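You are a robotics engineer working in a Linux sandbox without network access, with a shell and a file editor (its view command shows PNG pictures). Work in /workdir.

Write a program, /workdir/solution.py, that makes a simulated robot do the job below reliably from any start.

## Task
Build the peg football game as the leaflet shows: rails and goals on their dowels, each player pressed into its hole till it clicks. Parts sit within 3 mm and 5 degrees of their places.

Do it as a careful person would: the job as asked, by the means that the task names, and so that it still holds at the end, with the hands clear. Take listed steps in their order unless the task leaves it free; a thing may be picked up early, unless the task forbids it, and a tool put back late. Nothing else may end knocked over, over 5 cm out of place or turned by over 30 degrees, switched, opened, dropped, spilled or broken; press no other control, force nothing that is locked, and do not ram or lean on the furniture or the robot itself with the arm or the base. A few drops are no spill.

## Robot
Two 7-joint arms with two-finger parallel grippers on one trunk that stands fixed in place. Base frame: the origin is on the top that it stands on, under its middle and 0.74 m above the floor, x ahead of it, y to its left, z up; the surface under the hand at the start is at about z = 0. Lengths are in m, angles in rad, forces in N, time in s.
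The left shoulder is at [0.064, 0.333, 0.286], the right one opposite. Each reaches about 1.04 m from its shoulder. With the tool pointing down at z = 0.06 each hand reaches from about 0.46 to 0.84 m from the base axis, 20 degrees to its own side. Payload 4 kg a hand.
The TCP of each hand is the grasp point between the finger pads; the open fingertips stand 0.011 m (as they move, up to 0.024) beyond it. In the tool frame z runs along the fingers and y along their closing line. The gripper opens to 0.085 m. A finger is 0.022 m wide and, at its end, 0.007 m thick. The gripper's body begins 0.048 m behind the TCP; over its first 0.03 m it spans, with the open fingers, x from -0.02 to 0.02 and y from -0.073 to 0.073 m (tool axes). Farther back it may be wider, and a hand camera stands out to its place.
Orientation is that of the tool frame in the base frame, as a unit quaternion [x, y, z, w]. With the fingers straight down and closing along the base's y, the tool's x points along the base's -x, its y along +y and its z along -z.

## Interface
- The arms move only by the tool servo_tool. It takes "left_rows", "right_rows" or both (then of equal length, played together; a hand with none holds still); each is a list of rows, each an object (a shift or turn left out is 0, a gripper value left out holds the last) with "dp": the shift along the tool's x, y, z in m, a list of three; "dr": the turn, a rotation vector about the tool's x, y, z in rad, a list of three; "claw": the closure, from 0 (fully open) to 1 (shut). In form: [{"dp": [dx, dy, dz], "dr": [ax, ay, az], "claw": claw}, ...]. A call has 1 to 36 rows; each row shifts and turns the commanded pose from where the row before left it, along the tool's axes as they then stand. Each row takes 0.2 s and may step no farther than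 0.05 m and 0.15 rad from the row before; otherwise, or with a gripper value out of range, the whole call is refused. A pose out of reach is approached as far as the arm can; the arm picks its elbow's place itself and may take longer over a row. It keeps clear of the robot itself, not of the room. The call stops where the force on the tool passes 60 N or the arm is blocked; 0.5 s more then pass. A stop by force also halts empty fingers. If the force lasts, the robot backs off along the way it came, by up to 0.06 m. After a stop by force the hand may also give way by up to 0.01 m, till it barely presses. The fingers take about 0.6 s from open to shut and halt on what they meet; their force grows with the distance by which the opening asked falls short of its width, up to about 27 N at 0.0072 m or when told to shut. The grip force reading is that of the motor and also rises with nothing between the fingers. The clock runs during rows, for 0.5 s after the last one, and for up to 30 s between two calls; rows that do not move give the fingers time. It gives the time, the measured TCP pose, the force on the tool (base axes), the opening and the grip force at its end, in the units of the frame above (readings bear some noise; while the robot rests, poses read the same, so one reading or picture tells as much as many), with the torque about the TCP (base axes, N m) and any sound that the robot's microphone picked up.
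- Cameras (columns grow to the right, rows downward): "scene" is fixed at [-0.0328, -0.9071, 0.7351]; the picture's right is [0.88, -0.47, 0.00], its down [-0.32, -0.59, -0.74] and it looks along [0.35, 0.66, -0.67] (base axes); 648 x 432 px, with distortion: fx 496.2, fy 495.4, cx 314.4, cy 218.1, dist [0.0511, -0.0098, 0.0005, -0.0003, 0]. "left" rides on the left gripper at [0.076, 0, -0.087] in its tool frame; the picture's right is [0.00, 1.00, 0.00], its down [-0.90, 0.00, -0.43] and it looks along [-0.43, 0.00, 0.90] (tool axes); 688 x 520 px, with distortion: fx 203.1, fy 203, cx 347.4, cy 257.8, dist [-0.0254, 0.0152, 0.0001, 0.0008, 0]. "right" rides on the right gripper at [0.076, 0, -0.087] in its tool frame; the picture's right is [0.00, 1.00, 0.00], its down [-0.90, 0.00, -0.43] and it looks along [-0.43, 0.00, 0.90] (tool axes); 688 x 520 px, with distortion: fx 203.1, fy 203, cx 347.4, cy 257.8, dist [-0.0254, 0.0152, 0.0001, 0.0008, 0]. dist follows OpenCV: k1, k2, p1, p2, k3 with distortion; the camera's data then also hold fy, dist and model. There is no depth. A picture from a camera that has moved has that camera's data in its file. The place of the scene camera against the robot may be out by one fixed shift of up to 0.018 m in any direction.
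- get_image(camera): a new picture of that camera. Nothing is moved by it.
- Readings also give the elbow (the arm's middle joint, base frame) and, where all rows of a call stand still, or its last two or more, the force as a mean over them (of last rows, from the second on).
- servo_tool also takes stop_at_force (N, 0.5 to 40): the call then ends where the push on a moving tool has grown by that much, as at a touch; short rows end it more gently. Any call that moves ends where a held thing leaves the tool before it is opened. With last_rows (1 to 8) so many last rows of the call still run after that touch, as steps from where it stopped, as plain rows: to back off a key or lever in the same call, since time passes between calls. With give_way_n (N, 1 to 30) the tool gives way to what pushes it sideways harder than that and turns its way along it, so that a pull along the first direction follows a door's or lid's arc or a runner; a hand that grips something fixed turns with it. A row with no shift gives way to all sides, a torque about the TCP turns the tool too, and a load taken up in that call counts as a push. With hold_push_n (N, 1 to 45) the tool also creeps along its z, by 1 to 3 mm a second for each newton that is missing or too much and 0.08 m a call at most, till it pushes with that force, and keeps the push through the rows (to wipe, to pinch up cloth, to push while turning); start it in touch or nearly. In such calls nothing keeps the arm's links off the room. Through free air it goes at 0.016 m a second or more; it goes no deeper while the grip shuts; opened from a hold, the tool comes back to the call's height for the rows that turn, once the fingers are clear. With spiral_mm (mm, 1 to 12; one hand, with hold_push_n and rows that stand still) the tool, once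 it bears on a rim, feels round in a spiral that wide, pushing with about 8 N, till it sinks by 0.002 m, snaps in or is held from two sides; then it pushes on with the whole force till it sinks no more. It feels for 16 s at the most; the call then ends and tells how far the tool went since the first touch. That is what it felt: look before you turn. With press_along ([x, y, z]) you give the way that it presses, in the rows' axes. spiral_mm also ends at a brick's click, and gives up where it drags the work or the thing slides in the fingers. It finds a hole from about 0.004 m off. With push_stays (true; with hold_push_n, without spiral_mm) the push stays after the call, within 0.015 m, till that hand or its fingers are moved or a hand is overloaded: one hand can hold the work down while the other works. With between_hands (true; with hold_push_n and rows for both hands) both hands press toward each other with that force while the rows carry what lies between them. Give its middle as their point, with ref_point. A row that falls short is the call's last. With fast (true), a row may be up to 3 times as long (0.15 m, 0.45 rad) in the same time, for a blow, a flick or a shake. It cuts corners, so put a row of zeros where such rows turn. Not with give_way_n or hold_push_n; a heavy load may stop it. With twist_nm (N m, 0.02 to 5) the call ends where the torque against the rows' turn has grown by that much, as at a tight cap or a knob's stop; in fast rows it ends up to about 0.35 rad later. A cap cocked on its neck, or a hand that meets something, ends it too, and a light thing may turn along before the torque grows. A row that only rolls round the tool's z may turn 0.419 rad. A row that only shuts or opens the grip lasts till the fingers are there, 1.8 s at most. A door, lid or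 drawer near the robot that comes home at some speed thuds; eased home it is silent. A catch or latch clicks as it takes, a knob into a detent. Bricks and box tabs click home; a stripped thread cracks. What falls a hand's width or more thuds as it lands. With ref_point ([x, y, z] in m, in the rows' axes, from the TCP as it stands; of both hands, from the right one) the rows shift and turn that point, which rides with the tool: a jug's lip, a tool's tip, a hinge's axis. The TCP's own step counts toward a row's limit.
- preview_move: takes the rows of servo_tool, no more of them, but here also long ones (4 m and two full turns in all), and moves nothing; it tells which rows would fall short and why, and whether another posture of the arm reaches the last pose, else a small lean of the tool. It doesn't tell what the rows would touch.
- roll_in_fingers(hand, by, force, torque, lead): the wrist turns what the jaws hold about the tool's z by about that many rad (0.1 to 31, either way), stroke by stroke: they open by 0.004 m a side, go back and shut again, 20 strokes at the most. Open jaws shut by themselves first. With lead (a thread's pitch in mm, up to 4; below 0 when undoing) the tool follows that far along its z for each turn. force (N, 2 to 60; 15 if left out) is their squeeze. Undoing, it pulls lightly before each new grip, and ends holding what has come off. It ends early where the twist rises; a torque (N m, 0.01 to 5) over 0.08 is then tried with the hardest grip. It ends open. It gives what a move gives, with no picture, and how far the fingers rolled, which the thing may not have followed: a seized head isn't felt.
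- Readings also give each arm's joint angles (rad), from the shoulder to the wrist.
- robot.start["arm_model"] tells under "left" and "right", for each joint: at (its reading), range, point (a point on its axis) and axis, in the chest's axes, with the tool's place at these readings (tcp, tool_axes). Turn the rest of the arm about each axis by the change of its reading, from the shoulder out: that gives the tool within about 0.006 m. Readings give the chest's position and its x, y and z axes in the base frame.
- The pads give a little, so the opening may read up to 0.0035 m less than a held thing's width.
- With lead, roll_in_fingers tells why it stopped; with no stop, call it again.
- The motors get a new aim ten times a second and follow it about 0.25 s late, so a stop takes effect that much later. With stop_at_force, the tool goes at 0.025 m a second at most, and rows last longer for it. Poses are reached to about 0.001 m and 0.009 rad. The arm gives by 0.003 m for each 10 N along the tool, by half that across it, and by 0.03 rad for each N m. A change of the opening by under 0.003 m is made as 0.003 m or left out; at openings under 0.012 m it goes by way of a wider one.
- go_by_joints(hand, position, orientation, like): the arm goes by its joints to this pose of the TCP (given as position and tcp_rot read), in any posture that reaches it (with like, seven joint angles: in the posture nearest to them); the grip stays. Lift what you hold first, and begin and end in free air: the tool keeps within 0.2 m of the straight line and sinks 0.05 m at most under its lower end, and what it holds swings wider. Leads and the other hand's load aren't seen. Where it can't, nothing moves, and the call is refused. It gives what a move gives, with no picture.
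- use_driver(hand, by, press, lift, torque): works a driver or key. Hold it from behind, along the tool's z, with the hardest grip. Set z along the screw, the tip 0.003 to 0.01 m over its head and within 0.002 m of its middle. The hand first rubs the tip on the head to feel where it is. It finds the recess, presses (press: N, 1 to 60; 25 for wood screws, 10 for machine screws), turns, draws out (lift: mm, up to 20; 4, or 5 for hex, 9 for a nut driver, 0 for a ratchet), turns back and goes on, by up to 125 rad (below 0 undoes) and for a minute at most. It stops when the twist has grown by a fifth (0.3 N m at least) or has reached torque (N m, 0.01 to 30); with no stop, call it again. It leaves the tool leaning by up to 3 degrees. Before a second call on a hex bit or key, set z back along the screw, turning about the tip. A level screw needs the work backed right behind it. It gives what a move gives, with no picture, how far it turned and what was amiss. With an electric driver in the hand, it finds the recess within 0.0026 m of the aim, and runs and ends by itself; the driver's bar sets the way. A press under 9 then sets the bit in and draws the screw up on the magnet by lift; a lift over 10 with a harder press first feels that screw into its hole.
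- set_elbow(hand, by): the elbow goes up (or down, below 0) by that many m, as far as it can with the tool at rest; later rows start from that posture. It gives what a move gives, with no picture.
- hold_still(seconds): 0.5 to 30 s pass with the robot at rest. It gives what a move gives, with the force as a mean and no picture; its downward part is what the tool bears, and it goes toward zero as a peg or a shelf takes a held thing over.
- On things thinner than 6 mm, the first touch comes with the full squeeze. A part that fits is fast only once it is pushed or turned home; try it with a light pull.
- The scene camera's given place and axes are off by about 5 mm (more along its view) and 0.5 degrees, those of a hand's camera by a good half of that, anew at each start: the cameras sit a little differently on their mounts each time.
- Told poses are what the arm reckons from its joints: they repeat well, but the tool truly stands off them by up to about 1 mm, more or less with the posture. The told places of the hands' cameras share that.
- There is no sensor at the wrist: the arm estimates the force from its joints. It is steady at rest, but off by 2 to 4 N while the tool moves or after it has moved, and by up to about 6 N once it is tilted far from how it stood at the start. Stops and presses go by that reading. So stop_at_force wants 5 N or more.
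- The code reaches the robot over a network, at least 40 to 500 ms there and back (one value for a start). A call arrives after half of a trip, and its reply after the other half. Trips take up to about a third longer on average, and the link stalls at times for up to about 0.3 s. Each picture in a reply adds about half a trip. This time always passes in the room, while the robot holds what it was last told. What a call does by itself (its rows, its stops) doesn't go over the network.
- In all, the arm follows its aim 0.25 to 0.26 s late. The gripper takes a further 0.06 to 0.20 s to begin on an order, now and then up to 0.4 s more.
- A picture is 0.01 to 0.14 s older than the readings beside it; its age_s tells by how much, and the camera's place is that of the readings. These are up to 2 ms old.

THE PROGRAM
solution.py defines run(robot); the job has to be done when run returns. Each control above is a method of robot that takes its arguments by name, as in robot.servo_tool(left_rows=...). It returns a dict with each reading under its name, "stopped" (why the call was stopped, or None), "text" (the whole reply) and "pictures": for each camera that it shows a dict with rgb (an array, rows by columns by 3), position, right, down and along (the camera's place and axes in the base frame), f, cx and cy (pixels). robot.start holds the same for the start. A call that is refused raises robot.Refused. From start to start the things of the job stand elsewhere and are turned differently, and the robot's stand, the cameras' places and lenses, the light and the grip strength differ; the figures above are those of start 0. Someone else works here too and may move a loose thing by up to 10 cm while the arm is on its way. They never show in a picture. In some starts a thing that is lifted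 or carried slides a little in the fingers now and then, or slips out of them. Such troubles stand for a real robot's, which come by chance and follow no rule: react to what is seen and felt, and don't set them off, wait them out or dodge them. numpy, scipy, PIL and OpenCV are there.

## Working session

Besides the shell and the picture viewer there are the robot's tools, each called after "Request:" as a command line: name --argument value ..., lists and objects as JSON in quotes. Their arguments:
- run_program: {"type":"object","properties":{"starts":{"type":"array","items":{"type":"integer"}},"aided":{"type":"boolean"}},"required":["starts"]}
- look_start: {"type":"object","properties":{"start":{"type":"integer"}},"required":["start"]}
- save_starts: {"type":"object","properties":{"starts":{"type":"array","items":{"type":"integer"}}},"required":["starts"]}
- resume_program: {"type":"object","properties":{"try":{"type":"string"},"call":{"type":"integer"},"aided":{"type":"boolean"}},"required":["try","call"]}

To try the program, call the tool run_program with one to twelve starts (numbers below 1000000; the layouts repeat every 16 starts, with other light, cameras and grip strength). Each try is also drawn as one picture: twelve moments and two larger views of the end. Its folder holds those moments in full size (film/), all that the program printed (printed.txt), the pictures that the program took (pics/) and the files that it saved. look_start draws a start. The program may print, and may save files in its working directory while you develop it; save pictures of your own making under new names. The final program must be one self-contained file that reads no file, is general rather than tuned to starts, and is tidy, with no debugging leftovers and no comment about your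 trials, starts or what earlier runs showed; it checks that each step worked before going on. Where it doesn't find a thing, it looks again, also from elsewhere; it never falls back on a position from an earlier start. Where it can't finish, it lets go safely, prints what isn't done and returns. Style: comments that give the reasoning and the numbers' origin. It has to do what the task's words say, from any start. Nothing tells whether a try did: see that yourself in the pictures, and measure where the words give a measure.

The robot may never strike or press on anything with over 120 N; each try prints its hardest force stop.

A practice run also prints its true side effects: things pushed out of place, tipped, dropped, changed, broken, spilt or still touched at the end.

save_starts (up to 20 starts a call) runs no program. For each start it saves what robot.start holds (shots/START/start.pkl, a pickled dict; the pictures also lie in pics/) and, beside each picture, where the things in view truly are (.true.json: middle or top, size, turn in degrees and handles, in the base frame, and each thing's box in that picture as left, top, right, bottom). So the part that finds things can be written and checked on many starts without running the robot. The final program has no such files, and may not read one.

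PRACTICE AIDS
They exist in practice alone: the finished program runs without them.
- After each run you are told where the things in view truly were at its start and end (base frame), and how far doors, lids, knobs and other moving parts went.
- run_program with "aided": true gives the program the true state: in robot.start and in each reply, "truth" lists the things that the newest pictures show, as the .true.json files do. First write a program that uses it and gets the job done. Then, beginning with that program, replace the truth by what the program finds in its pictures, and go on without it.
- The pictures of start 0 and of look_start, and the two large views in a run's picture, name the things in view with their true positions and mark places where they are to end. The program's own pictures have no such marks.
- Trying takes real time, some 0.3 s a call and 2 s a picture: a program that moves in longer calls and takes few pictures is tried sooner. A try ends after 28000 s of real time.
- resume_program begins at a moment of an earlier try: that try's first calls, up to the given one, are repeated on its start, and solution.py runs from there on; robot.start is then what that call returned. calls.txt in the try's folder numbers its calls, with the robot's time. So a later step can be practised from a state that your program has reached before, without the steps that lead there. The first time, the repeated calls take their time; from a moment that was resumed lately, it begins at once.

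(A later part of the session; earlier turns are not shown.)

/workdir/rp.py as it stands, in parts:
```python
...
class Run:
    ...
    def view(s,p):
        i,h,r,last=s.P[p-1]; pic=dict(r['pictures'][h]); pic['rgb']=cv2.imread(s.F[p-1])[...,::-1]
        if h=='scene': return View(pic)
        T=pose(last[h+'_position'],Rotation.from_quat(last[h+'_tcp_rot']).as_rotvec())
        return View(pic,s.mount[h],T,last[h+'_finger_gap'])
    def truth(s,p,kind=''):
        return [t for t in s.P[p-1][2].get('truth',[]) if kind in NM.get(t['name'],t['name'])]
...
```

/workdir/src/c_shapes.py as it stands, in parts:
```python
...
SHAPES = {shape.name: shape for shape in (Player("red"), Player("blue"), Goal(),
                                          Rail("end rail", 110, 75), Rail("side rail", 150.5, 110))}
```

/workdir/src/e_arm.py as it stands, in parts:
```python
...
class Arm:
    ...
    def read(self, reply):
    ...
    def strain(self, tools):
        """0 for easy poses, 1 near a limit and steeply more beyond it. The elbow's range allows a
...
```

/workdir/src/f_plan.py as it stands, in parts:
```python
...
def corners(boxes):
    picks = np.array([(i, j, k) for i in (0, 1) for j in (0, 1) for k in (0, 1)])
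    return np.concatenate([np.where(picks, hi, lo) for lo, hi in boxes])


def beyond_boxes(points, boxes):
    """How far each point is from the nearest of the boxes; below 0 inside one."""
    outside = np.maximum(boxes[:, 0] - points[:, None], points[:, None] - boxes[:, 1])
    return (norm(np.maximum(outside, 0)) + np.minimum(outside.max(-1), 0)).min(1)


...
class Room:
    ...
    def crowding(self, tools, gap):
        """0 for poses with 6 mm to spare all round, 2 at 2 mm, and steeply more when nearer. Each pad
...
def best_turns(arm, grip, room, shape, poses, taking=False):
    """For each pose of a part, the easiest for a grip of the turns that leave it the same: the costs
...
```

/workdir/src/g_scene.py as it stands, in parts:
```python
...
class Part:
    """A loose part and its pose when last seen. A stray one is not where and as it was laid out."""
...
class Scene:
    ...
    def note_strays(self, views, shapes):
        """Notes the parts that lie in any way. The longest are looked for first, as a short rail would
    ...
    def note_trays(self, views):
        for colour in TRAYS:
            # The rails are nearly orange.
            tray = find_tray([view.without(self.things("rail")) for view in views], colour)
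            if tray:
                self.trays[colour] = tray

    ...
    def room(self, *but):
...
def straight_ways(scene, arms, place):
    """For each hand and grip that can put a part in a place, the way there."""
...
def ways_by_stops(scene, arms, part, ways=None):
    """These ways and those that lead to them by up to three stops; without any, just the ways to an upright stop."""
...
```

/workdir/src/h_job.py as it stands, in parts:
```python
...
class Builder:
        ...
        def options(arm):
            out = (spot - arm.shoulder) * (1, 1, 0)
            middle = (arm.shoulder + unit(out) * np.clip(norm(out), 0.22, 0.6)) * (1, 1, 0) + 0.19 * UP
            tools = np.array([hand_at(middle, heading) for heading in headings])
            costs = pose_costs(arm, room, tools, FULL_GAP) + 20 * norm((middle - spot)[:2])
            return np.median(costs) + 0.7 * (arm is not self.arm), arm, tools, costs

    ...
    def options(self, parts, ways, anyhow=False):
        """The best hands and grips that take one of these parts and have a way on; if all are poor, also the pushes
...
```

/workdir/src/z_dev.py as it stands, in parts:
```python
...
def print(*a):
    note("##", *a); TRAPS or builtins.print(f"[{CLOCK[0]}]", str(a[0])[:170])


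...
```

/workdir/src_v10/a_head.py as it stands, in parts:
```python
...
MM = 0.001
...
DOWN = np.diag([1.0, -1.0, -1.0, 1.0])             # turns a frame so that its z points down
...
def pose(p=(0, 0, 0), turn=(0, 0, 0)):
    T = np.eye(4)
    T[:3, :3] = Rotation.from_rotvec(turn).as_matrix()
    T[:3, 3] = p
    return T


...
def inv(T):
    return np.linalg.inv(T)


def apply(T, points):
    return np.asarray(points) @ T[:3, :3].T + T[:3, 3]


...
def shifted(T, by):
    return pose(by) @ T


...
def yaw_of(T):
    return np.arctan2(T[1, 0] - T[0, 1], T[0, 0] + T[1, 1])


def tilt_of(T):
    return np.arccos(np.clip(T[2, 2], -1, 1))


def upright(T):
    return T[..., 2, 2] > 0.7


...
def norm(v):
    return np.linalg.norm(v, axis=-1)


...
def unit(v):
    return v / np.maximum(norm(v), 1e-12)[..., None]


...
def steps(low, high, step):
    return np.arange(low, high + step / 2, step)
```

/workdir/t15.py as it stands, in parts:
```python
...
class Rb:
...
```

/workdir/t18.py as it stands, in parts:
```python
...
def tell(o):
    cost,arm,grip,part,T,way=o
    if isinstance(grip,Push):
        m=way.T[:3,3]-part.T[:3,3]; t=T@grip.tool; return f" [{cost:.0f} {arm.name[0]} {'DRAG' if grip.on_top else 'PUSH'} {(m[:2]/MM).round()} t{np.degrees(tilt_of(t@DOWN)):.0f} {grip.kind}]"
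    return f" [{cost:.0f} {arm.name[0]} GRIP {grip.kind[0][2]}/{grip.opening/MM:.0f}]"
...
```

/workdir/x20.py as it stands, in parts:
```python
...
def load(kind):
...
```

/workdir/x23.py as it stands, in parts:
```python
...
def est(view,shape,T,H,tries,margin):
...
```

```bash
cd /workdir && cat > x41.py <<'E'
exec(open('t18.py').read().split("if __name__=='__main__':\n  for seed")[0])
def state(run,call):
    r=Run(run); S=[s for s in pickle.load(open(r.d+'/snaps.pkl','rb')) if s['call']<=call][-1]
    sc=Scene(); sc.board=S['board']; sc.homes=[(SHAPES[n],T) for n,T in S['homes']]; sc.trays=S['trays']; sc.tried=[]
    for p,f in zip(sc.places,S['filled']): p.filled=f
    for n,T,st,fa in S['loose']:
        p=Part(SHAPES[n],T); p.stray,p.faced=st,fa; sc.loose.append(p)
    V=[r.view(p) for p in range(S['p']-S['n']+1,S['p']+1)]
    sc.note_strays(V,[SHAPES[n] for n in S['shapes']]); sc.note_trays(V)
    Rb.start=r.L[0][2]; b=Builder.__new__(Builder); b.robot=Rb(); b.arms=[Arm(b.robot,'right'),Arm(b.robot,'left')]; b.arm=b.arms[0]; b.scene=sc
    part=[p for p in sc.loose if p.stray and not upright(p.T)][-1]; place=[p for p in sc.places[2:] if not p.filled][0]
    return r,b,place,part
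if __name__=='__main__':
    r,b,place,part=state(sys.argv[1],int(sys.argv[2])); sc=b.scene; room=sc.room(part)
    print(part.T[:3,3]/MM,{c:((T[:2,3]/MM).round(),round(np.degrees(yaw_of(T)),1),(h/MM).round()) for c,(T,h) in sc.trays.items()},room.farthest)
    ways=ways_by_stops(sc,b.arms,part,straight_ways(sc,b.arms,place))
    for (arm,g),w in ways.items():
        if g.width>0.04 and arm.name=='right':
            c,T=best_turns(arm,g,room,part.shape,[part.T],taking=True); t=(part.T@g.tool)[None]
            print(arm.name,g.kind[0][1],round(np.degrees(tilt_of(t[0]@DOWN))),round(np.degrees(yaw_of(t[0]@DOWN))),c.round(1),round(w.cost,1),arm.strain(t).round(1),room.crowding(t,g.opening).round(1))
    for o in b.options([part],ways)[:6]: print(tell(o),round(o[2].cost,1))
E
python3 x41.py 035_start1 82
```

```text
[ 334.71 -386.34    8.5 ] {'orange': (array([ 324., -508.]), 0.0, array([150., 105.]))} 0.47627599669908416
right -6.0 0 90 [28.6] 12.6 [0.] [28.5]
right -6.0 20 90 [inf] 12.3 [0.] [1623.5]
right -6.0 0 -90 [28.6] 12.3 [0.] [28.5]
right -6.0 20 -90 [inf] 12.9 [0.1] [1623.5]
right -3.0 0 90 [inf] 12.1 [0.1] [1079.2]
right -3.0 20 90 [inf] 11.7 [0.] [1683.2]
right -3.0 0 -90 [inf] 11.8 [0.1] [1079.2]
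right -3.0 20 -90 [inf] 11.9 [0.1] [1683.2]
right 0.0 0 90 [inf] 11.8 [0.1] [21324.6]
right 0.0 0 -90 [inf] 11.5 [0.1] [21324.6]
right 3.0 0 90 [inf] 12.0 [0.1] [21418.3]
right 3.0 20 90 [inf] 11.8 [0.] [3117.4]
right 3.0 0 -90 [inf] 12.0 [0.1] [21418.3]
right 3.0 20 -90 [inf] 11.6 [0.] [3117.4]
right 6.0 0 90 [inf] 12.5 [0.1] [21553.5]
right 6.0 20 90 [inf] 12.3 [0.] [3161.6]
right 6.0 0 -90 [inf] 12.3 [0.1] [21553.5]
right 6.0 20 -90 [inf] 11.6 [0.] [3161.6]
 [25 l PUSH [-209.   24.] t30 (4, False)] 6.1
 [26 l PUSH [-209.   24.] t30 (4, False)] 6.1
 [27 l PUSH [-224.   25.] t30 (4, False)] 3.8
 [27 l PUSH [-224.   25.] t30 (4, False)] 3.8
 [27 l PUSH [-224.   25.] t30 (4, False)] 6.4
 [27 l PUSH [-224.   25.] t30 (4, False)] 6.4
```

View /workdir/shots/1/pics/000_scene.png

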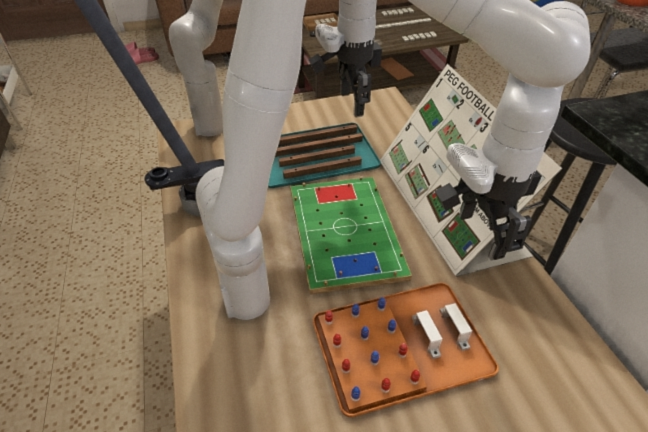

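```bash
cd /workdir && cat > x42.py <<'E'
from rp import *
for run in sorted(glob.glob('keep/'+sys.argv[1])):
  r=Run(run[5:]); txt=open(r.d+'/notes.txt').read().splitlines()
  for i,l in enumerate(txt):
    m=re.match(r'\[(\d+) \d+s p(\d+)\] shoved',l)
    if not m: continue
    pl=[k for k in txt[:i] if '] plan' in k][-1]
    if 'True)' in pl or 'player' not in pl: continue
    c,p=int(m[1]),int(m[2]); h=r.P[p-1][1]
    k=re.search(r'board \w+ (\S+) \[(.*?)\]',pl); est=np.array(k[2].split(),float)*MM
    near=lambda p,e:min([t for t in r.truth(p) if 'player' in t['name']] or [dict(centre=[9,9,9],yaw=0)],key=lambda t:norm(np.array(t['centre'])-e))
    t=near(p,est); C=np.array(t['centre'])
    j=[j for j in range(r.P[p-1][0],c+1) if 'stop_at_force' in r.L[j][1]][0]
    tp=lambda j:pose(r.L[j][2][h+'_position'],Rotation.from_quat(r.L[j][2][h+'_tcp_rot']).as_rotvec())
    A,B=tp(j),tp(c); d=B[:3,3]-A[:3,3]
    if norm(d)<0.002: continue
    pad=np.array([[(-0.011,-0.0065,-0.01),(0.011,0.0065,0.0228)]])
    cov=max((7.5*MM-beyond_boxes(apply(inv(shifted(A,s*unit(d))),C[None]),pad))[0] for s in steps(0,0.08,0.002))
    low=apply(A,corners(pad))[:,2].min()
    t2=min([near(q,C+d/2) for q in range(p+1,min(p+4,len(r.P)))],key=lambda t:norm(np.array(t['centre'])-C-d/2)+10*(t['centre'][2]>C[2]+0.006))
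    print(run[9:],c,'cost',k[1],'tilt',round(np.degrees(tilt_of(A@DOWN))),'slant',round(np.degrees(np.arcsin(A[:3,2]@unit(d)))),'true cover',round(cov/MM,1),'low',round((low-C[2]+0.0075)/MM,1),'est z err',round((est[2]-C[2])/MM,1),'went',round(norm(d)/MM),'player went',round(norm(np.array(t2['centre'])-C)/MM))
E
python3 x42.py '035*'
```

```text
start1 88 cost 28.86 tilt 0 slant 0 true cover 11.9 low 3.0 est z err 0.4 went 61 player went 52
start1 105 cost 34.08 tilt 30 slant 1 true cover 5.5 low 9.6 est z err 1.1 went 116 player went 93
start1 144 cost 42.81 tilt 36 slant -20 true cover -1.4 low 11.5 est z err 2.3 went 90 player went 0
start1 164 cost 38.62 tilt 30 slant 0 true cover 0.1 low 6.9 est z err 1.6 went 164 player went 109
start1 271 cost 18.02 tilt 30 slant 3 true cover 2.3 low 9.3 est z err -2.0 went 75 player went 41
start1 307 cost 29.31 tilt 30 slant -1 true cover 1.0 low 4.8 est z err 2.3 went 43 player went 18
start1 349 cost 34.15 tilt 30 slant 0 true cover 1.7 low 4.9 est z err 0.7 went 56 player went 32
start1 372 cost 34.48 tilt 30 slant -1 true cover 0.2 low 6.8 est z err 0.7 went 60 player went 31
start1 403 cost 12.41 tilt 0 slant 0 true cover 7.4 low 7.0 est z err 1.1 went 30 player went 15
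start10 93 cost 26.8 tilt 0 slant 0 true cover 11.2 low 3.4 est z err -0.5 went 240 player went 116
start10 287 cost 58.84 tilt 30 slant 0 true cover 3.2 low 8.7 est z err -0.0 went 36 player went 13
start10 442 cost 10.8 tilt 30 slant 0 true cover 0.6 low 12.3 est z err 1.8 went 30 player went 10
start10 459 cost 37.31 tilt 15 slant -2 true cover -1.0 low 12.4 est z err 1.4 went 51 player went 22
start10 478 cost 36.31 tilt 15 slant -1 true cover 2.5 low 8.3 est z err 0.3 went 98 player went 69
start10 497 cost 22.96 tilt 0 slant 0 true cover 10.6 low 3.2 est z err 0.9 went 195 player went 84
start13 215 cost 19.26 tilt 0 slant -1 true cover 6.7 low 7.5 est z err 0.7 went 30 player went 12
start13 316 cost 25.38 tilt 20 slant -23 true cover 8.2 low 4.3 est z err 0.5 went 30 player went 14
start14 189 cost 20.49 tilt 0 slant -1 true cover 7.8 low 6.6 est z err 0.7 went 34 player went 17
start14 307 cost 23.54 tilt 25 slant -20 true cover 3.7 low 6.2 est z err 0.5 went 61 player went 36
start14 325 cost 22.93 tilt 36 slant -18 true cover -6.0 low 13.5 est z err 1.2 went 75 player went 0
start14 343 cost 25.66 tilt 35 slant -17 true cover -2.8 low 10.9 est z err 0.8 went 75 player went 0
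start14 360 cost 26.97 tilt 30 slant 0 true cover 2.6 low 4.8 est z err 1.0 went 76 player went 51
start14 377 cost 23.37 tilt 30 slant -1 true cover 3.1 low 5.2 est z err 0.6 went 57 player went 35
start14 395 cost 19.85 tilt 30 slant -2 true cover 2.7 low 4.2 est z err 0.9 went 63 player went 43
start14 539 cost 29.55 tilt 30 slant 0 true cover 2.8 low 10.9 est z err 0.1 went 136 player went 112
start15 344 cost 33.15 tilt 25 slant -19 true cover -0.1 low 12.1 est z err 0.9 went 60 player went 1
start15 361 cost 39.59 tilt 25 slant -19 true cover -1.7 low 13.3 est z err 1.1 went 60 player went 0
start15 380 cost 46.69 tilt 25 slant -19 true cover -2.5 low 14.2 est z err 1.1 went 61 player went 0
start15 398 cost 43.81 tilt 0 slant 0 true cover 6.1 low 4.9 est z err 1.4 went 74 player went 49
start15 481 cost 57.92 tilt 36 slant -18 true cover -2.0 low 12.1 est z err 1.6 went 60 player went 0
start15 500 cost 57.98 tilt 36 slant -19 true cover -1.7 low 11.0 est z err 0.8 went 44 player went 0
start15 522 cost 57.37 tilt 36 slant -19 true cover -1.6 low 11.2 est z err 1.1 went 46 player went 0
start4 168 cost 15.1 tilt 0 slant 0 true cover 9.2 low 5.8 est z err -0.3 went 60 player went 46
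start4 341 cost 13.99 tilt 15 slant -1 true cover 8.7 low 3.0 est z err -0.2 went 91 player went 72
start4 358 cost 17.84 tilt 0 slant 1 true cover 9.6 low 5.6 est z err 1.3 went 44 player went 31
start8 196 cost 18.79 tilt 0 slant 1 true cover 6.3 low 5.1 est z err -0.5 went 60 player went 21
start8 385 cost 23.37 tilt 25 slant -25 true cover 0.9 low 9.2 est z err 0.1 went 33 player went 9
```

```bash
cd /workdir && ls && md5sum solution.py final_030.py.txt && wc -l src/*.py && cat ed.py && cat build.py
```

```text
ba1.py
ba2.py
ba3.py
base.py
build.py
cache
cam.py
cases.py
col.py
e1.py
e2.py
e3.py
e4.py
e5.py
e60.py
e61.py
e62.py
ed.py
endchk.py
ev.py
exp.py
ff.py
final_030.py.txt
g1.py
keep
kin.py
lg.py
log.py
mkprobe.py
mkprobe2.py
mkprobe3.py
mkprobe5.py
mkprobe6.py
nt2.py
nts.py
o1.txt
o2.txt
oor.py
pics
pl.py
pm.py
pp.py
rp.py
runs
shots
slip.py
solution.py
src
src_v10
src_v2
src_v3
src_v4
src_v5
src_v6
src_v7
src_v8
src_v9
st.py
start0
t1.py
t10.py
t11.py
t12.py
t13.py
t14.py
t15.py
t16.py
t17.py
t18.py
t2.py
t3.py
t4.py
t5.py
t6.py
t7.py
t8.py
t9.py
t_find.py
t_kin.py
t_plan.py
tr.py
truth.py
v
x1.py
x10.py
x11.py
x12.py
x13.py
x14.py
x15.py
x16.py
x17.py
x18.py
x19.py
x2.py
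x20.py
x21.py
x22.py
x23.py
x24.py
x25.py
x26.py
x27.py
x28.py
x29.py
x3.py
x30.py
x31.py
x32.py
x33.py
x34.py
x35.py
x36.py
x37.py
x38.py
x39.py
x4.py
x40.py
x41.py
x42.py
x5.py
x6.py
x7.py
x8.py
x9.py
a86736988e240110f9f9fd0141c266bb  solution.py
a86736988e240110f9f9fd0141c266bb  final_030.py.txt
   158 src/a_head.py
   226 src/b_view.py
   210 src/c_shapes.py
   235 src/d_find.py
   245 src/e_arm.py
   161 src/f_plan.py
   373 src/g_scene.py
   694 src/h_job.py
   161 src/z_dev.py
  2463 total
def sub(f,a,b):
    f='src/'+f; s=open(f).read(); assert s.count(a)==1,(f,s.count(a),a); open(f,'w').write(s.replace(a,b))
def cut(f,a,z,b):
    """replace from the start of a up to (not including) z; z None: to the end"""
    f='src/'+f; s=open(f).read(); assert s.count(a)==1,(f,s.count(a),a); i=s.index(a); j=len(s) if z is None else s.index(z,i+1); open(f,'w').write(s[:i]+b+s[j:])
import glob,sys
final='final' in sys.argv
out=''
for f in sorted(glob.glob('src/*.py')):
    if final and 'z_dev' in f: continue
    for l in open(f):
        if final and l.rstrip().endswith('#DEV'): continue
        out+=l
drops=[a[6:] for a in sys.argv if a.startswith('drops=')]
out=out.replace('__DROPS__',drops[0] if drops else '[]')
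nud=[a[7:] for a in sys.argv if a.startswith('nudges=')]
out=out.replace('__NUDGES__',nud[0] if nud else '[]')
tr=[a[6:] for a in sys.argv if a.startswith('traps=')]
out=out.replace('__TRAPS__',tr[0] if tr else '[]')
open('solution.py','w').write(out); compile(out,'solution.py','exec'); print(len(out.splitlines()),'lines')
```

```bash
cd /workdir && cat src/f_plan.py
```

```text
# ------------------------------------------------------------------------------------------------
# Grips, and the room they need
# ------------------------------------------------------------------------------------------------
CAMERA_AHEAD = 76 * MM
BULK = np.array([[(0.02, -0.046, -0.125), (0.1, 0.046, -0.072)],           # the camera,
                 [(-0.038, -0.038, -0.142), (0.038, 0.038, -0.08)],        # the gripper's base,
                 [(-0.046, -0.046, -0.33), (0.046, 0.046, -0.142)]])       # the wrist
LEANS = np.radians([0, 8, 15, 22, 30, -10, -20, -30])      # an upright tool cannot work near its shoulder
IMPOSSIBLE = 30.0                                          # cost above which a pose is not used
PADS_GIVE = 3.5 * MM                                       # the opening may read this much under a width


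def corners(boxes):
    picks = np.array([(i, j, k) for i in (0, 1) for j in (0, 1) for k in (0, 1)])
    return np.concatenate([np.where(picks, hi, lo) for lo, hi in boxes])


def beyond_boxes(points, boxes):
    """How far each point is from the nearest of the boxes; below 0 inside one."""
    outside = np.maximum(boxes[:, 0] - points[:, None], points[:, None] - boxes[:, 1])
    return (norm(np.maximum(outside, 0)) + np.minimum(outside.max(-1), 0)).min(1)


def over_block(T, half, points):
    return np.all(np.abs(apply(inv(T), points)[..., :2]) < half, -1)


class Grip:
    """The tool's pose in a part's frame, for a part that lies with the z of the frame `lying` up.
    The pads' middle line goes through `middle`, and their lowest corner reaches `depth` below it.
    `opening` is the gap on the way in and out. Sizes are given in mm."""

    def __init__(self, middle, depth, width, opening, heading, lean, cost=0.0, lying=np.eye(4)):
        self.width, self.opening, self.cost = width * MM, opening * MM, cost
        along = (depth * MM - FINGER_HALF * abs(np.sin(lean))) / np.cos(lean)
        self.tool = (shifted(lying, np.array(middle) * MM) @ hand_at((0, 0, 0), heading, lean)
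                     @ pose((0, 0, along - tip_reach(self.width))))
        self.up, self.seats = lying[:3, 2], upright(lying)
        self.kind = middle, width, self.seats

    def suits(self, T):
        return T[..., 2, :3] @ self.up > 0.7


class Push(Grip):
    """The shut fingertips at a spot, behind a part or on top of it, to slide the part toward `yaw`."""

    def __init__(self, part, spot, lean, yaw, cost, on_top):
        super().__init__((0, 0, 0), 0, 0, 0, 0, lean, cost, inv(part.T) @ spot)
        self.on_top, self.kind = on_top, (round(yaw / (np.pi / 4)) % 8, on_top)


def seating_grips(shape):
    """Grips on an upright part. They leave 4 mm for slip before the fingers land on the board or a goal's tabs."""
    if shape.sort == "player":
        # A hand that leans the other way sees a player too nearly from above to measure it.
        return [Grip((0, 0, 13), 9, 15, 30, 0, lean) for lean in LEANS if lean >= 0]
    if shape.sort == "goal":
        return [Grip((0, 0, 30), 16, 64, opening, heading, lean, 0.3 * (heading == 0) + (80 - opening) / 8)
                for heading in (0, np.pi) for lean in LEANS for opening in (80, 72)]
    # A rail is best taken in its middle, but a seated goal bars the middle of an end rail. Off its
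    # middle a rail droops unless the pads cover its whole height.
    return [Grip((x, 0, 13), depth, 14, opening, 0, lean,
                 abs(x) / 60 + 8 * (abs(x) > 70) + (9 - depth) / 4 + (28 - opening) / 8)
            for x in (0, -30, 30, -55, 55, -62, 62, -70, 70, -95, 95) for lean in LEANS for opening in (28, 20)
            for depth in ((9, 3) if abs(x) <= 30 else (9,))]


def rescue_grips(shape):
    """Grips on a fallen part; they end 2 to 3 mm above the ground. To stand a player or a goal up, the
    tool takes it leaning toward its top, and leans the other way by the rest of the quarter turn."""
    plain = [(heading, lean) for heading in (0, np.pi) for lean in np.radians([0, 20, -20])]
    tipping = [way for lean in np.radians([27, 35, 45, 55, 63]) for way in ((0, lean), (np.pi, -lean))]
    on_back = pose(turn=(0, -np.pi / 2, 0))
    if shape.sort == "player":
        # By its body; else, where that lies against something, by its head, by its peg or from end to end.
        # Leaning pads cover its ends only toward their low corner.
        return ([Grip((0, 0, z), 5.2, 15, opening, *way, abs(z - 10) / 5 + (28 - opening) / 6, on_back)
                 for z in (10, 4, 16) for opening in (28, 21) for way in tipping + plain]
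                + [Grip((0, 0, z), 5.2, width, width + 8, *way, 4, on_back)
                   for z, width in ((33, 11.2), (-12, 8)) for way in plain]
                + [Grip((0, y, 11.5), 5.2, 42.9, 52, heading + np.pi / 2, lean, 2 + abs(y) / 3, on_back)
                   for y in steps(-6, 6, 3) for heading, lean in plain if not lean or y * lean * np.cos(heading) < 0])
    if shape.sort == "goal":
        # One that stands on its roof is lifted by a side wall; to lay it down, the fingers slant in under its tabs.
        on_roof, slanting = pose(turn=(0, np.pi, 0)), pose(turn=(0, -3 * np.pi / 4, 0))
        holds = [(26, 8, way, on_back) for way in tipping + plain] + [(35.5, -8, (h, 0), slanting) for h in (0, np.pi)]
        return ([Grip((0, 0, z), depth, 64, opening, *way, (80 - opening) / 8, flat(0, 0, 0, side) @ lying)
                 for side in (0, np.pi) for opening in (80, 72) for z, depth, way, lying in holds]
                + [Grip((0, y, 0), 12, 22, 36, heading + np.pi / 2, lean, 0, on_roof)
                   for y in (-30, 30) for heading, lean in plain])
    return [Grip((x, 0, 10), depth, 20, opening, *way, abs(x) / 40 + (4 - depth) / 2 + (34 - opening) / 8,
                 pose(turn=(-np.pi / 2, 0, 0)))
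            for x in (0, -30, 30, -60, 60, -90, 90) for depth in (4, 0) for opening in (34, 26) for way in plain]


GRIPS = {shape: seating_grips(shape) + rescue_grips(shape) for shape in SHAPES.values()}


class Room:
    """What the hand has to keep clear of: the table, the blocks on it (the pose of each top and its
    half sizes), the parts (as balls), the mast at the origin, and the leaflet's stand, which leans
    back by 30 degrees from just behind the farthest part."""

    def __init__(self, blocks, balls, farthest):
        self.blocks, self.balls, self.farthest = blocks, balls, farthest

    def ground(self, points, margin):
        return np.max([T[2, 3] * over_block(T, half + margin, points) for T, half in self.blocks], 0)

    def beyond_stand(self, points):
        return (points[..., 0] - np.tan(np.pi / 6) * points[..., 2]).max(-1) - self.farthest

    def swerved(self, way, load):
        """A way shifted along x where a long load (points in the tool's frame) would swing into the stand,
        or into the mast or the arms' feet, which reach to x = 0.11 m. Its ends stay where they are."""
        points = apply_each(np.array(way), load)
        near, far = (np.maximum(depth - np.maximum(np.linspace(depth[0], depth[-1], len(way)), 0), 0)
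                     for depth in (0.125 - points[..., 0].min(1), self.beyond_stand(points) + 0.015))
        return [shifted(tool, (x, 0, 0)) for tool, x in zip(way, near - far)]

    def crowding(self, tools, gap):
        """0 for poses with 6 mm to spare all round, 2 at 2 mm, and steeply more when nearer. Each pad
        shuts by up to 8 mm, and would pinch what stands in that way along with the part."""
        boxes = np.concatenate([hand_boxes(gap, 8 * MM), BULK])
        outline = apply_each(tools, corners(boxes))
        beyond = self.beyond_stand(outline)
        cost = 3 * ramp(beyond, -0.03, 0.0) ** 2 + 300 * np.maximum(beyond, 0)
        cost += 3 * np.maximum(1 - (norm(outline[..., :2]).min(1) - 0.04) / 0.03, 0) ** 2
        height = (outline[..., 2] - self.ground(outline, 1.5 * MM)).min(1)
        cost += 2 * np.maximum(1 - height / (2 * MM), 0) ** 4
        local = (self.balls[:, :3] - tools[:, None, :3, 3]) @ tools[:, :3, :3]
        i, j = np.nonzero((np.abs(local[..., :2]) < (0.12, 0.11)).all(-1) & (local[..., 2] < 0.04))
        spare = np.ones(len(tools))
        np.minimum.at(spare, i, beyond_boxes(local[i, j], boxes) - self.balls[j, 3])
        return cost + 2 * np.maximum((6 * MM - spare) / (4 * MM), 0) ** 4


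def pose_costs(arm, room, tools, gap):
    """Cost of working at each pose, coming straight down to it from the carrying level."""
    tools = np.array(tools)
    cost = np.maximum(arm.strain(tools), arm.strain(arm.raised(tools, CARRY_LEVEL)))
    tilt = np.arccos(np.clip(-tools[:, 2, 2], -1, 1))
    cost += 0.04 * arm.posture(tools)[3] ** 2 + 2 * tilt ** 2 + 2 * tilt ** 8
    in_reach = cost < IMPOSSIBLE
    if in_reach.any():
        cost[in_reach] += np.maximum(*(room.crowding(pose(z * UP) @ tools[in_reach], gap) for z in (0, 0.015)))
    return np.where(cost < IMPOSSIBLE, cost, np.inf)


def best_turns(arm, grip, room, shape, poses, taking=False):
    """For each pose of a part, the easiest for a grip of the turns that leave it the same: the costs
    and the turned poses. An upright part can be set down with any grip; else the grip has to suit."""
    turned = np.array(poses)[:, None] @ np.array([flat(0, 0, 0, turn) for turn in shape.turns])
    upward = turned[..., 2, :3] @ grip.up
    valid = (upward > upward.max(1, keepdims=True) - 0.02) & (grip.suits(turned) | upright(turned) & (not taking))
    costs = np.full(valid.shape, np.inf)
    costs[valid] = pose_costs(arm, room, turned[valid] @ grip.tool, grip.opening)
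    return costs.min(1), turned[np.arange(len(turned)), costs.argmin(1)]
```

```bash
cd /workdir && sed -n 1,360p src/h_job.py
```

```text
# ------------------------------------------------------------------------------------------------
# The job
# ------------------------------------------------------------------------------------------------
ATTEMPTS = 10                                   # a fallen part may take three grips, and each may miss
POOR = 13.0                                     # more than standing a player up and seating it costs
TOLERANCE = 3 * MM                              # from the task


class Builder:
    def __init__(self, robot):
        self.robot = robot
        self.arms = [Arm(robot, "right"), Arm(robot, "left")]
        self.arm = None                         # the one at work; the other is parked
        self.scene = Scene()
        self.load = None                        # the part in the hand
        self.losses = []                        # shapes and spots of the parts that went missing
        self.sought = None                      # the shape of one that has not been looked for yet
        self.dropped = False
        self.vain = collections.Counter()       # searches of the whole table that found nothing
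        self.board_lost = True
        self.first_views = [arm.view_of(robot.start["pictures"][arm.name]) for arm in self.arms]

    # ---- looking ----

    def use(self, arm):
        for other in self.arms:
            if other is not arm:
                other.park()
        self.arm = arm

    def sweep(self):
        """Pictures of the whole table, from three directions about each shoulder."""
        for arm in sorted(self.arms, key=lambda a: a is not self.arm):
            for azimuth in np.array([0.0, -0.75, 0.75]) * np.sign(arm.shoulder[1]):
                self.use(arm)
                spot = arm.shoulder + (0.26 * np.cos(azimuth), 0.26 * np.sin(azimuth), -0.07)
                arm.travel(hand_at(spot, azimuth), gap=FULL_GAP)
                yield arm.look()

    def overviews(self, spot):
        """Pictures from 0.19 m over a spot, which then lies amid what the open fingers leave in
        sight, with a whole side rail around it. Up to three, from headings far apart."""
        headings, room = np.radians(np.arange(0, 360, 20)), self.scene.room()

        def options(arm):
            out = (spot - arm.shoulder) * (1, 1, 0)
            middle = (arm.shoulder + unit(out) * np.clip(norm(out), 0.22, 0.6)) * (1, 1, 0) + 0.19 * UP
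            tools = np.array([hand_at(middle, heading) for heading in headings])
            costs = pose_costs(arm, room, tools, FULL_GAP) + 20 * norm((middle - spot)[:2])
            return np.median(costs) + 0.7 * (arm is not self.arm), arm, tools, costs

        _, arm, tools, costs = min(map(options, self.arms), key=lambda option: option[0])
        self.calibrate(arm)
        costs += 0.1 * np.abs(wrap(headings - yaw_of(arm.tool @ DOWN)))
        taken = []
        for i in np.argsort(costs):
            apart = all(abs(wrap(headings[i] - heading)) > 1.6 for heading in taken)
            if costs[i] < IMPOSSIBLE and apart and arm.can_follow([tools[i]]):
                taken.append(headings[i])
                arm.travel(tools[i], gap=FULL_GAP)
                yield arm.look()

    def find_the_board(self):
        """In the first pictures, or later where it was; then all over the table."""
        near = self.first_views[::-1] if self.scene.board is None else self.overviews(self.scene.board[:3, 3])
        for view in itertools.chain(near, self.sweep()):
            board = find_board(view, BOARD_TOP)
            if board is not None:
                self.scene.board, self.board_lost = board, False
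                return
        raise Trouble("the board is not to be seen")

    def board_in(self, view):
        """Measures the board anew; someone may have moved it."""
        board = fit_board(view, self.scene.board)
        if board is None and not self.load:
            board = find_board(view, BOARD_TOP)
        if board is None:
            self.board_lost = True
            raise Trouble("the board is not where it was")
        self.scene.board = board
        return board

    def calibrate(self, arm):
        """Before an arm's first work: pictures of the board from three headings tell the camera's
        sideways place on the hand; two heights and the board's known level tell the rest."""
        self.use(arm)
        if arm.calibrated or self.board_lost:
            return
        views, boards = [], []
        middle = self.scene.board[:3, 3]
        out = unit((middle - arm.shoulder) * (1, 1, 0))
        azimuth = np.arctan2(out[1], out[0])
        for turn, along, height in ((1.6, 0.03, 0.15), (0, -0.03, 0.19), (0, 0, 0.1), (-1.6, 0.03, 0.15)):
            spot = middle + along * out + height * UP
            arm.travel(arm.raised(hand_at(spot, azimuth + turn), 0), gap=FULL_GAP)
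            views.append(arm.look())
            boards.append(self.board_in(views[-1]))
        mount, board, miss = calibrate(views, boards)
        if miss > 0.8:
            raise Trouble("the board moved while it was measured")
        arm.mount, arm.calibrated, self.scene.board = mount, True, board

    def leads(self, kin):
        """Spots at which parts of these kinds may be: where one went missing, where they were laid
        out, where pictures of the whole table seem to show some, and at last a grid all around."""
        scene = self.scene
        lost = [spot for shape, spot in self.losses[::-1] if shape in kin][:2]
        homes = [T[:3, 3] for shape, T in scene.homes if shape in kin]
        yield from lost
        if homes:
            yield np.mean(homes, 0)
        for view in () if lost else itertools.chain(self.first_views, self.sweep()):
            spots = [T[:3, 3] for shape in kin if scene.missing(shape) for T in sightings(view, shape)]
            spots = [spot for spot in spots if not over_block(scene.board, BOARD_HALF + 0.01, spot)]
            if spots:
                yield np.median(spots, 0)
        middle = (lost + homes + [scene.board[:3, 3]])[0]
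        grid = [np.array([x, y, 0]) for x in (0.1, 0.3, 0.5) for y in steps(-0.7, 0.7, 0.2) if np.hypot(x, y) > 0.2]
        yield from sorted(grid, key=lambda spot: norm(spot - middle))[:10]

    def look_at(self, spot, kin):
        """Notes the parts of these kinds around a spot. Returns spots that want a closer look."""
        scene, views = self.scene, []
        for view in self.overviews(spot):
            views.append(view)
            # A lying player can pass for a standing one, so after a fall the lying are sought first.
            if len(views) > 1 and not self.dropped:
                scene.take_stock(views, kin)
                if not any(map(scene.missing, kin)):
                    break
        if len(views) < 2:
            return []
        hints = scene.note_strays(views, kin) if self.losses and any(map(scene.missing, kin)) else []
        if any(map(scene.missing, kin)):
            scene.take_stock(views, kin)
        # A part that has moved may lie against a tray's rim.
        if self.losses:
            scene.note_trays(views)
        return [hint for hint in hints if norm((hint - spot)[:2]) > 0.06]

    def look_for(self, shape):
        """Looks until the loose parts of a kind are all known, and if it can, those that lie among them."""
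        kin = [other for other in SHAPES.values() if other.sort == shape.sort]
        if self.vain[shape] >= 2 or not self.scene.missing(shape):
            return
        for spot in self.leads(kin):
            for hint in self.look_at(spot, kin)[:1]:
                if self.scene.missing(shape):
                    self.look_at(hint, kin)
            if not self.scene.missing(shape):
                return
        self.vain[shape] += 1

    def miss(self, shape, spot):
        self.losses.append((shape, spot))
        self.sought = shape

    def lose(self, part, why):
        """Forgets where a part is; the next search begins where it was."""
        self.scene.loose.remove(part)
        self.miss(part.shape, part.middle)
        raise Trouble(f"the {part.shape.name} {why}")

    # ---- taking a part ----

    def options(self, parts, ways, anyhow=False):
        """The best hands and grips that take one of these parts and have a way on; if all are poor, also the pushes
        that free one, or that move it `anyhow`. What has been tried before on a part as it lies comes last."""
        scene, options = self.scene, []
        ways = {hold: way for hold, way in ways.items() if way.cost < np.inf}

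        def offer(cost, arm, grip, part, T, way):
            cost += way.cost + grip.cost + 0.7 * (arm is not self.arm) + scene.tries(part) + 2 * scene.tries(part, grip)
            if cost < 2 * IMPOSSIBLE:
                options.append((cost, arm, grip, part, T, way))

        for part in parts:
            room = scene.room(part)
            for (arm, grip), way in ways.items():
                (cost,), (T,) = best_turns(arm, grip, room, part.shape, [part.T], taking=True)
                offer(cost, arm, grip, part, T, way)
        if anyhow or ways and all(option[0] > POOR for option in options):
            for part in [part for part in parts if not (part.shape.sort == "player" and upright(part.T))]:
                for arm, push, way in shoves(scene, self.arms, part, ways):
                    offer(0, arm, push, part, part.T, way)
        return sorted(options, key=lambda option: option[0])[:20]

    def plans(self, place):
        """Carries that help to fill a place: a stray part first, as it may lie in the way, unless it keeps
        failing; then one that was laid out; and if none can be gripped, a neighbour that bars it is moved."""
        scene = self.scene
        parts, straight = scene.parts(place.shape), straight_ways(scene, self.arms, place)
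        strays = sorted((part for part in parts if part.stray), key=scene.tries)
        laid_out = [part for part in parts if not part.stray]
        if strays and scene.tries(strays[0]) >= 3:
            yield from self.options([part for part in laid_out if scene.tries(part) < 3], straight)
        for part in strays:
            ways = ways_by_stops(scene, self.arms, part, straight)
            if part.shape.sort == "rail":
                ways.update(ways_by_hand_over(self.arms, part.shape, ways))
            yield from self.options([part], ways)
        yield from self.options(laid_out, straight)
        for other in list(scene.loose):
            if any(other is not part and spaces(other.balls, part.balls).min() < 0.04 for part in parts):
                yield from self.options([other], ways_by_stops(scene, self.arms, other))
        # Any push is better than giving up, as the part may roll or turn to where it can be gripped.
        yield from self.options(strays, {}, anyhow=True)

    def choose(self, place):
        """The first plan that the robot can follow: the part, with its grip and turned to suit it, and its way."""
        for _, arm, grip, part, T, way in self.plans(place):
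            self.use(arm)
            if arm.can_follow([T @ grip.tool, way.T @ grip.tool]):
                note("plan", place.name, arm.name, round(_, 2), T[:3, 3] / MM, "grip", grip.kind, grip.opening, "tilts", np.degrees([tilt_of(X @ grip.tool @ DOWN) for X in (T, way.T)]).round(), "headings", np.degrees([yaw_of(X @ grip.tool @ DOWN) for X in (T, way.T)]).round(), "to", "place" if way.place else ("hand" if way.taker else "stop", way.T[:3, 3] / MM, round(np.degrees(tilt_of(way.T)))))  #DEV
                self.scene.tried.append((part.middle, grip.kind))
                part.T, part.grip = T, grip
                return part, way
        if self.scene.parts(place.shape):
            self.lose(self.scene.parts(place.shape)[-1], "is in reach of no grip that gets it to its place")
        raise Trouble("no such part is to be seen")

    def look_from_above(self, tool):
        """A pose for a picture before a grip, best with the camera right over the work: with the
        picture from the grip itself, that gives two directions about 35 degrees apart."""
        arm, (heading, _) = self.arm, heading_and_tilt(tool)
        level = flat(tool[0, 3], tool[1, 3], max(CARRY_LEVEL, tool[2, 3] + 0.07), heading)
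        shifts = ((-CAMERA_AHEAD, 0, 0), (-0.04, 0.06, 0), (-0.04, -0.06, 0), (0, 0.07, 0), (0, -0.07, 0), (0, 0, 0))
        poses = np.array([arm.raised(hand_at(apply(level, s), heading), 0) for s in shifts])
        costs = arm.strain(poses) + self.scene.room().crowding(poses, arm.gap) + 0.1 * np.arange(len(poses))
        costs += 15 * (poses[:, 2, 3] - CARRY_LEVEL) + 3 * ramp(norm(poses[:, :2, 3] - arm.shoulder[:2]), 0.2, 0.15)
        for i in np.argsort(costs):
            if arm.can_follow([poses[i]]):
                return poses[i]
        raise Trouble("no pose to look at it is in reach")

    def confirm(self, part):
        """Looks whether a part and its neighbours still stand where they were, and measures them anew."""
        view, before = self.arm.look(), part.T
        best = seek_near(view, part.shape, part.T)
        note("confirm", (best.T[:3, 3] - part.T[:3, 3]) / MM, round(best.share, 2), best.count)  #DEV
        if not part.shows(view, best):
            self.lose(part, "is not where it was")
        part.update(best.T, view)
        if part.T[:3, 0] @ before[:3, 0] < 0:
            raise Trouble("the goal faces the other way")
        tool = part.T @ part.grip.tool
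        for other in list(self.scene.loose):
            if other is not part and norm(other.balls[:, :2] - tool[:2, 3]).min() < 0.06:
                best = seek_near(view, other.shape, other.T)
                note("neighbour", other.shape.name, round(best.share, 2), best.count) if best.share < 0.6 else None  #DEV
                if best.share > 0.7 and best.count > 30:
                    other.update(best.T, view)
                elif best.share < 0.35 and best.count > 30 and self.scene.tries(part) == 1:
                    self.lose(other, "next to it is not where it was")
        if self.scene.room(part).crowding(tool[None], part.grip.opening)[0] > IMPOSSIBLE:
            raise Trouble(f"the {part.shape.name} has too little room for this grip")
        return view

    def take(self, part):
        """Grips a part and lifts it. Someone may move it at any time, so it is looked at from above,
        just over its top and between the fingers."""
        arm, shape, grip = self.arm, part.shape, part.grip

        def hover():
            return part.T @ pose((shape.height + 6 * MM) * grip.up) @ grip.tool

        def refit(views, T, shift, rise, tilt=0.0):
            return fit(views, shape, T, resting(shape, T, shift * MM, rise * MM, tilt), (2.5, 1.5))

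        arm.travel(self.look_from_above(part.T @ grip.tool), gap=grip.opening)
        views = [self.confirm(part)]
        arm.travel(hover(), level=0)
        views.append(self.confirm(part))
        if grip.seats and not part.faced:
            arm.travel(arm.raised(hand_at(part.T[:3, 3] + 0.086 * UP, yaw_of(hover() @ DOWN)), 0), level=0)
            self.confirm(part)
            arm.travel(hover(), level=0)
        # Two directions tell its height, and how a fallen one leans; if by under 2 mm, it lies level.
        part.T = refit(views, part.T, 2, 2, 0.05 * part.stray).T
        note("refit", part.T[:3, 3] / MM, np.degrees(np.arccos(min(1, part.T[2, :3] @ grip.up))).round(1)) if part.stray else None  #DEV
        if norm((part.T[:3, :3] @ grip.up)[:2]) * shape.lever < 2 * MM:
            part.T = refit(views, levelled(part.T, grip.up), 1, 1).T
        arm.settle(hover(), np.zeros((1, 3)), 1.2 * MM)
        # Beside a fallen part, the fingertips may touch the ground just before they are there.
        short = arm.reach_down(part.T @ grip.tool)
        if short > 4 * MM * part.stray:
            self.scene.tried.append((part.middle, grip.kind))
            self.lose(part, "cannot be reached: the fingers met something")
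        view = arm.look()
        both = refit([views[0], view], part.T, 2, 1)
        close = fit([view], shape, both.T, resting(shape, both.T, MM, 0), (1.5,))
        note("both", (both.T[:3, 3] - part.T[:3, 3]) / MM, round(both.share, 2), round(close.share, 2), close.count, both.T[:3, 3] / MM, (close.T[:3, 3] - both.T[:3, 3]) / MM)  #DEV
        # Seen from so low, a lying part has its near edge in its own shadow.
        if not part.shows(view, close, 0.6 if grip.seats else 0.45):
            self.lose(part, "moved")
        part.T = close.T
        if not short:
            arm.settle(part.T @ grip.tool, np.zeros((1, 3)), 1.0 * MM)
        if not self.shut_on(arm, part, grip, part.T):
            self.lose(part, "is not between the fingers")
        self.scene.loose.remove(part)
        self.load = part
        arm.rise(0.016, step=0.005)
        if shape.sort == "rail":
            # A drooping rail would sweep over the board, so its hold is checked before it is carried.
            high = arm.raised(arm.aim, CARRY_LEVEL)
            arm.go([high, arm.raised(self.level(high), 0)])
            if not self.in_hand(arm.look()) and self.scene.tries(part) < 4:
                raise Trouble("the rail has sagged in the fingers")

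    def shove(self, part, way):
        """Slides a part along with the shut fingers. It may roll, swerve or stay behind, so it is looked for anew."""
        arm, move = self.arm, way.T[:3, 3] - part.T[:3, 3]
        arm.travel(self.look_from_above(part.T @ part.grip.tool), gap=28 * MM)
        self.confirm(part)
        start, on_top = part.T @ part.grip.tool, part.grip.on_top
        above = shifted(start, (0.008 if on_top else 0.03) * UP)
        arm.travel(shifted(start, 0.03 * UP), level=0, gap=0)
        arm.settle(above, np.zeros((1, 3)), 1.2 * MM)
        if on_top:
            # The stop leaves the arm barely touching; 1.5 mm more make 5 N.
            ready = arm.push_down(0.013, 5) and not arm.play([shifted(arm.aim, -1.5 * MM * UP)])
        else:
            ready = arm.reach_down(start) < 4 * MM
        if ready:
            arm.play([shifted(arm.aim, move)], step=0.004, stop_at_force=8)
        note("shoved", (arm.tool[:3, 3] - start[:3, 3]) / MM, move / MM, arm.force)  #DEV
        self.miss(part.shape, part.middle)
        part.T = shifted(part.T, (arm.tool[:3, 3] - start[:3, 3]) * (1, 1, 0))
        free = shifted(arm.aim, 4 * MM * (UP if on_top else -unit(move)))
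        arm.play([free, shifted(free, 0.04 * UP)], step=0.01)
        self.lose(part, "had to be pushed to where it can be gripped")

    def shut_on(self, arm, part, grip, T):
        """Shuts the fingers on a part at the pose T, and tells whether they hold it, and not a tray's
        rim (3 mm) along with it; if not, they open again."""
        arm.set_gap(0)
        note("gripped", arm.gap / MM, arm.force, (inv(arm.tool) @ T)[:3, 3] / MM)  #DEV
        if not -PADS_GIVE < arm.gap - grip.width < 1.5 * MM:
            arm.set_gap(grip.opening)
            return False
        # The closing fingers have centred the part and squared it to their pads.
        planned = inv(grip.tool)
        part.grip, part.held = grip, shifted(planned, (inv(arm.tool) @ T - planned)[:3, 3] * (1, 0, 1))
        return True

    def level(self, tool):
        """The tool's pose turned so that the held part hangs level."""
        return levelled(tool, self.load.held[:3, :3] @ self.load.grip.up)

    def in_hand(self, view):
        """Measures the held part in the tool's frame, and tells whether it is held well. It may have
        slid down the pads, and turned between them. One camera can hardly tell a player's slide from
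        a shift toward the fingers' far side, nor see a rail's height and pitch; so small changes
        count as shifts, large ones as slides, and a rail is left to level itself on the dowels."""
        arm, part = self.arm, self.load
        shape, T = part.shape, arm.tool @ part.held
```

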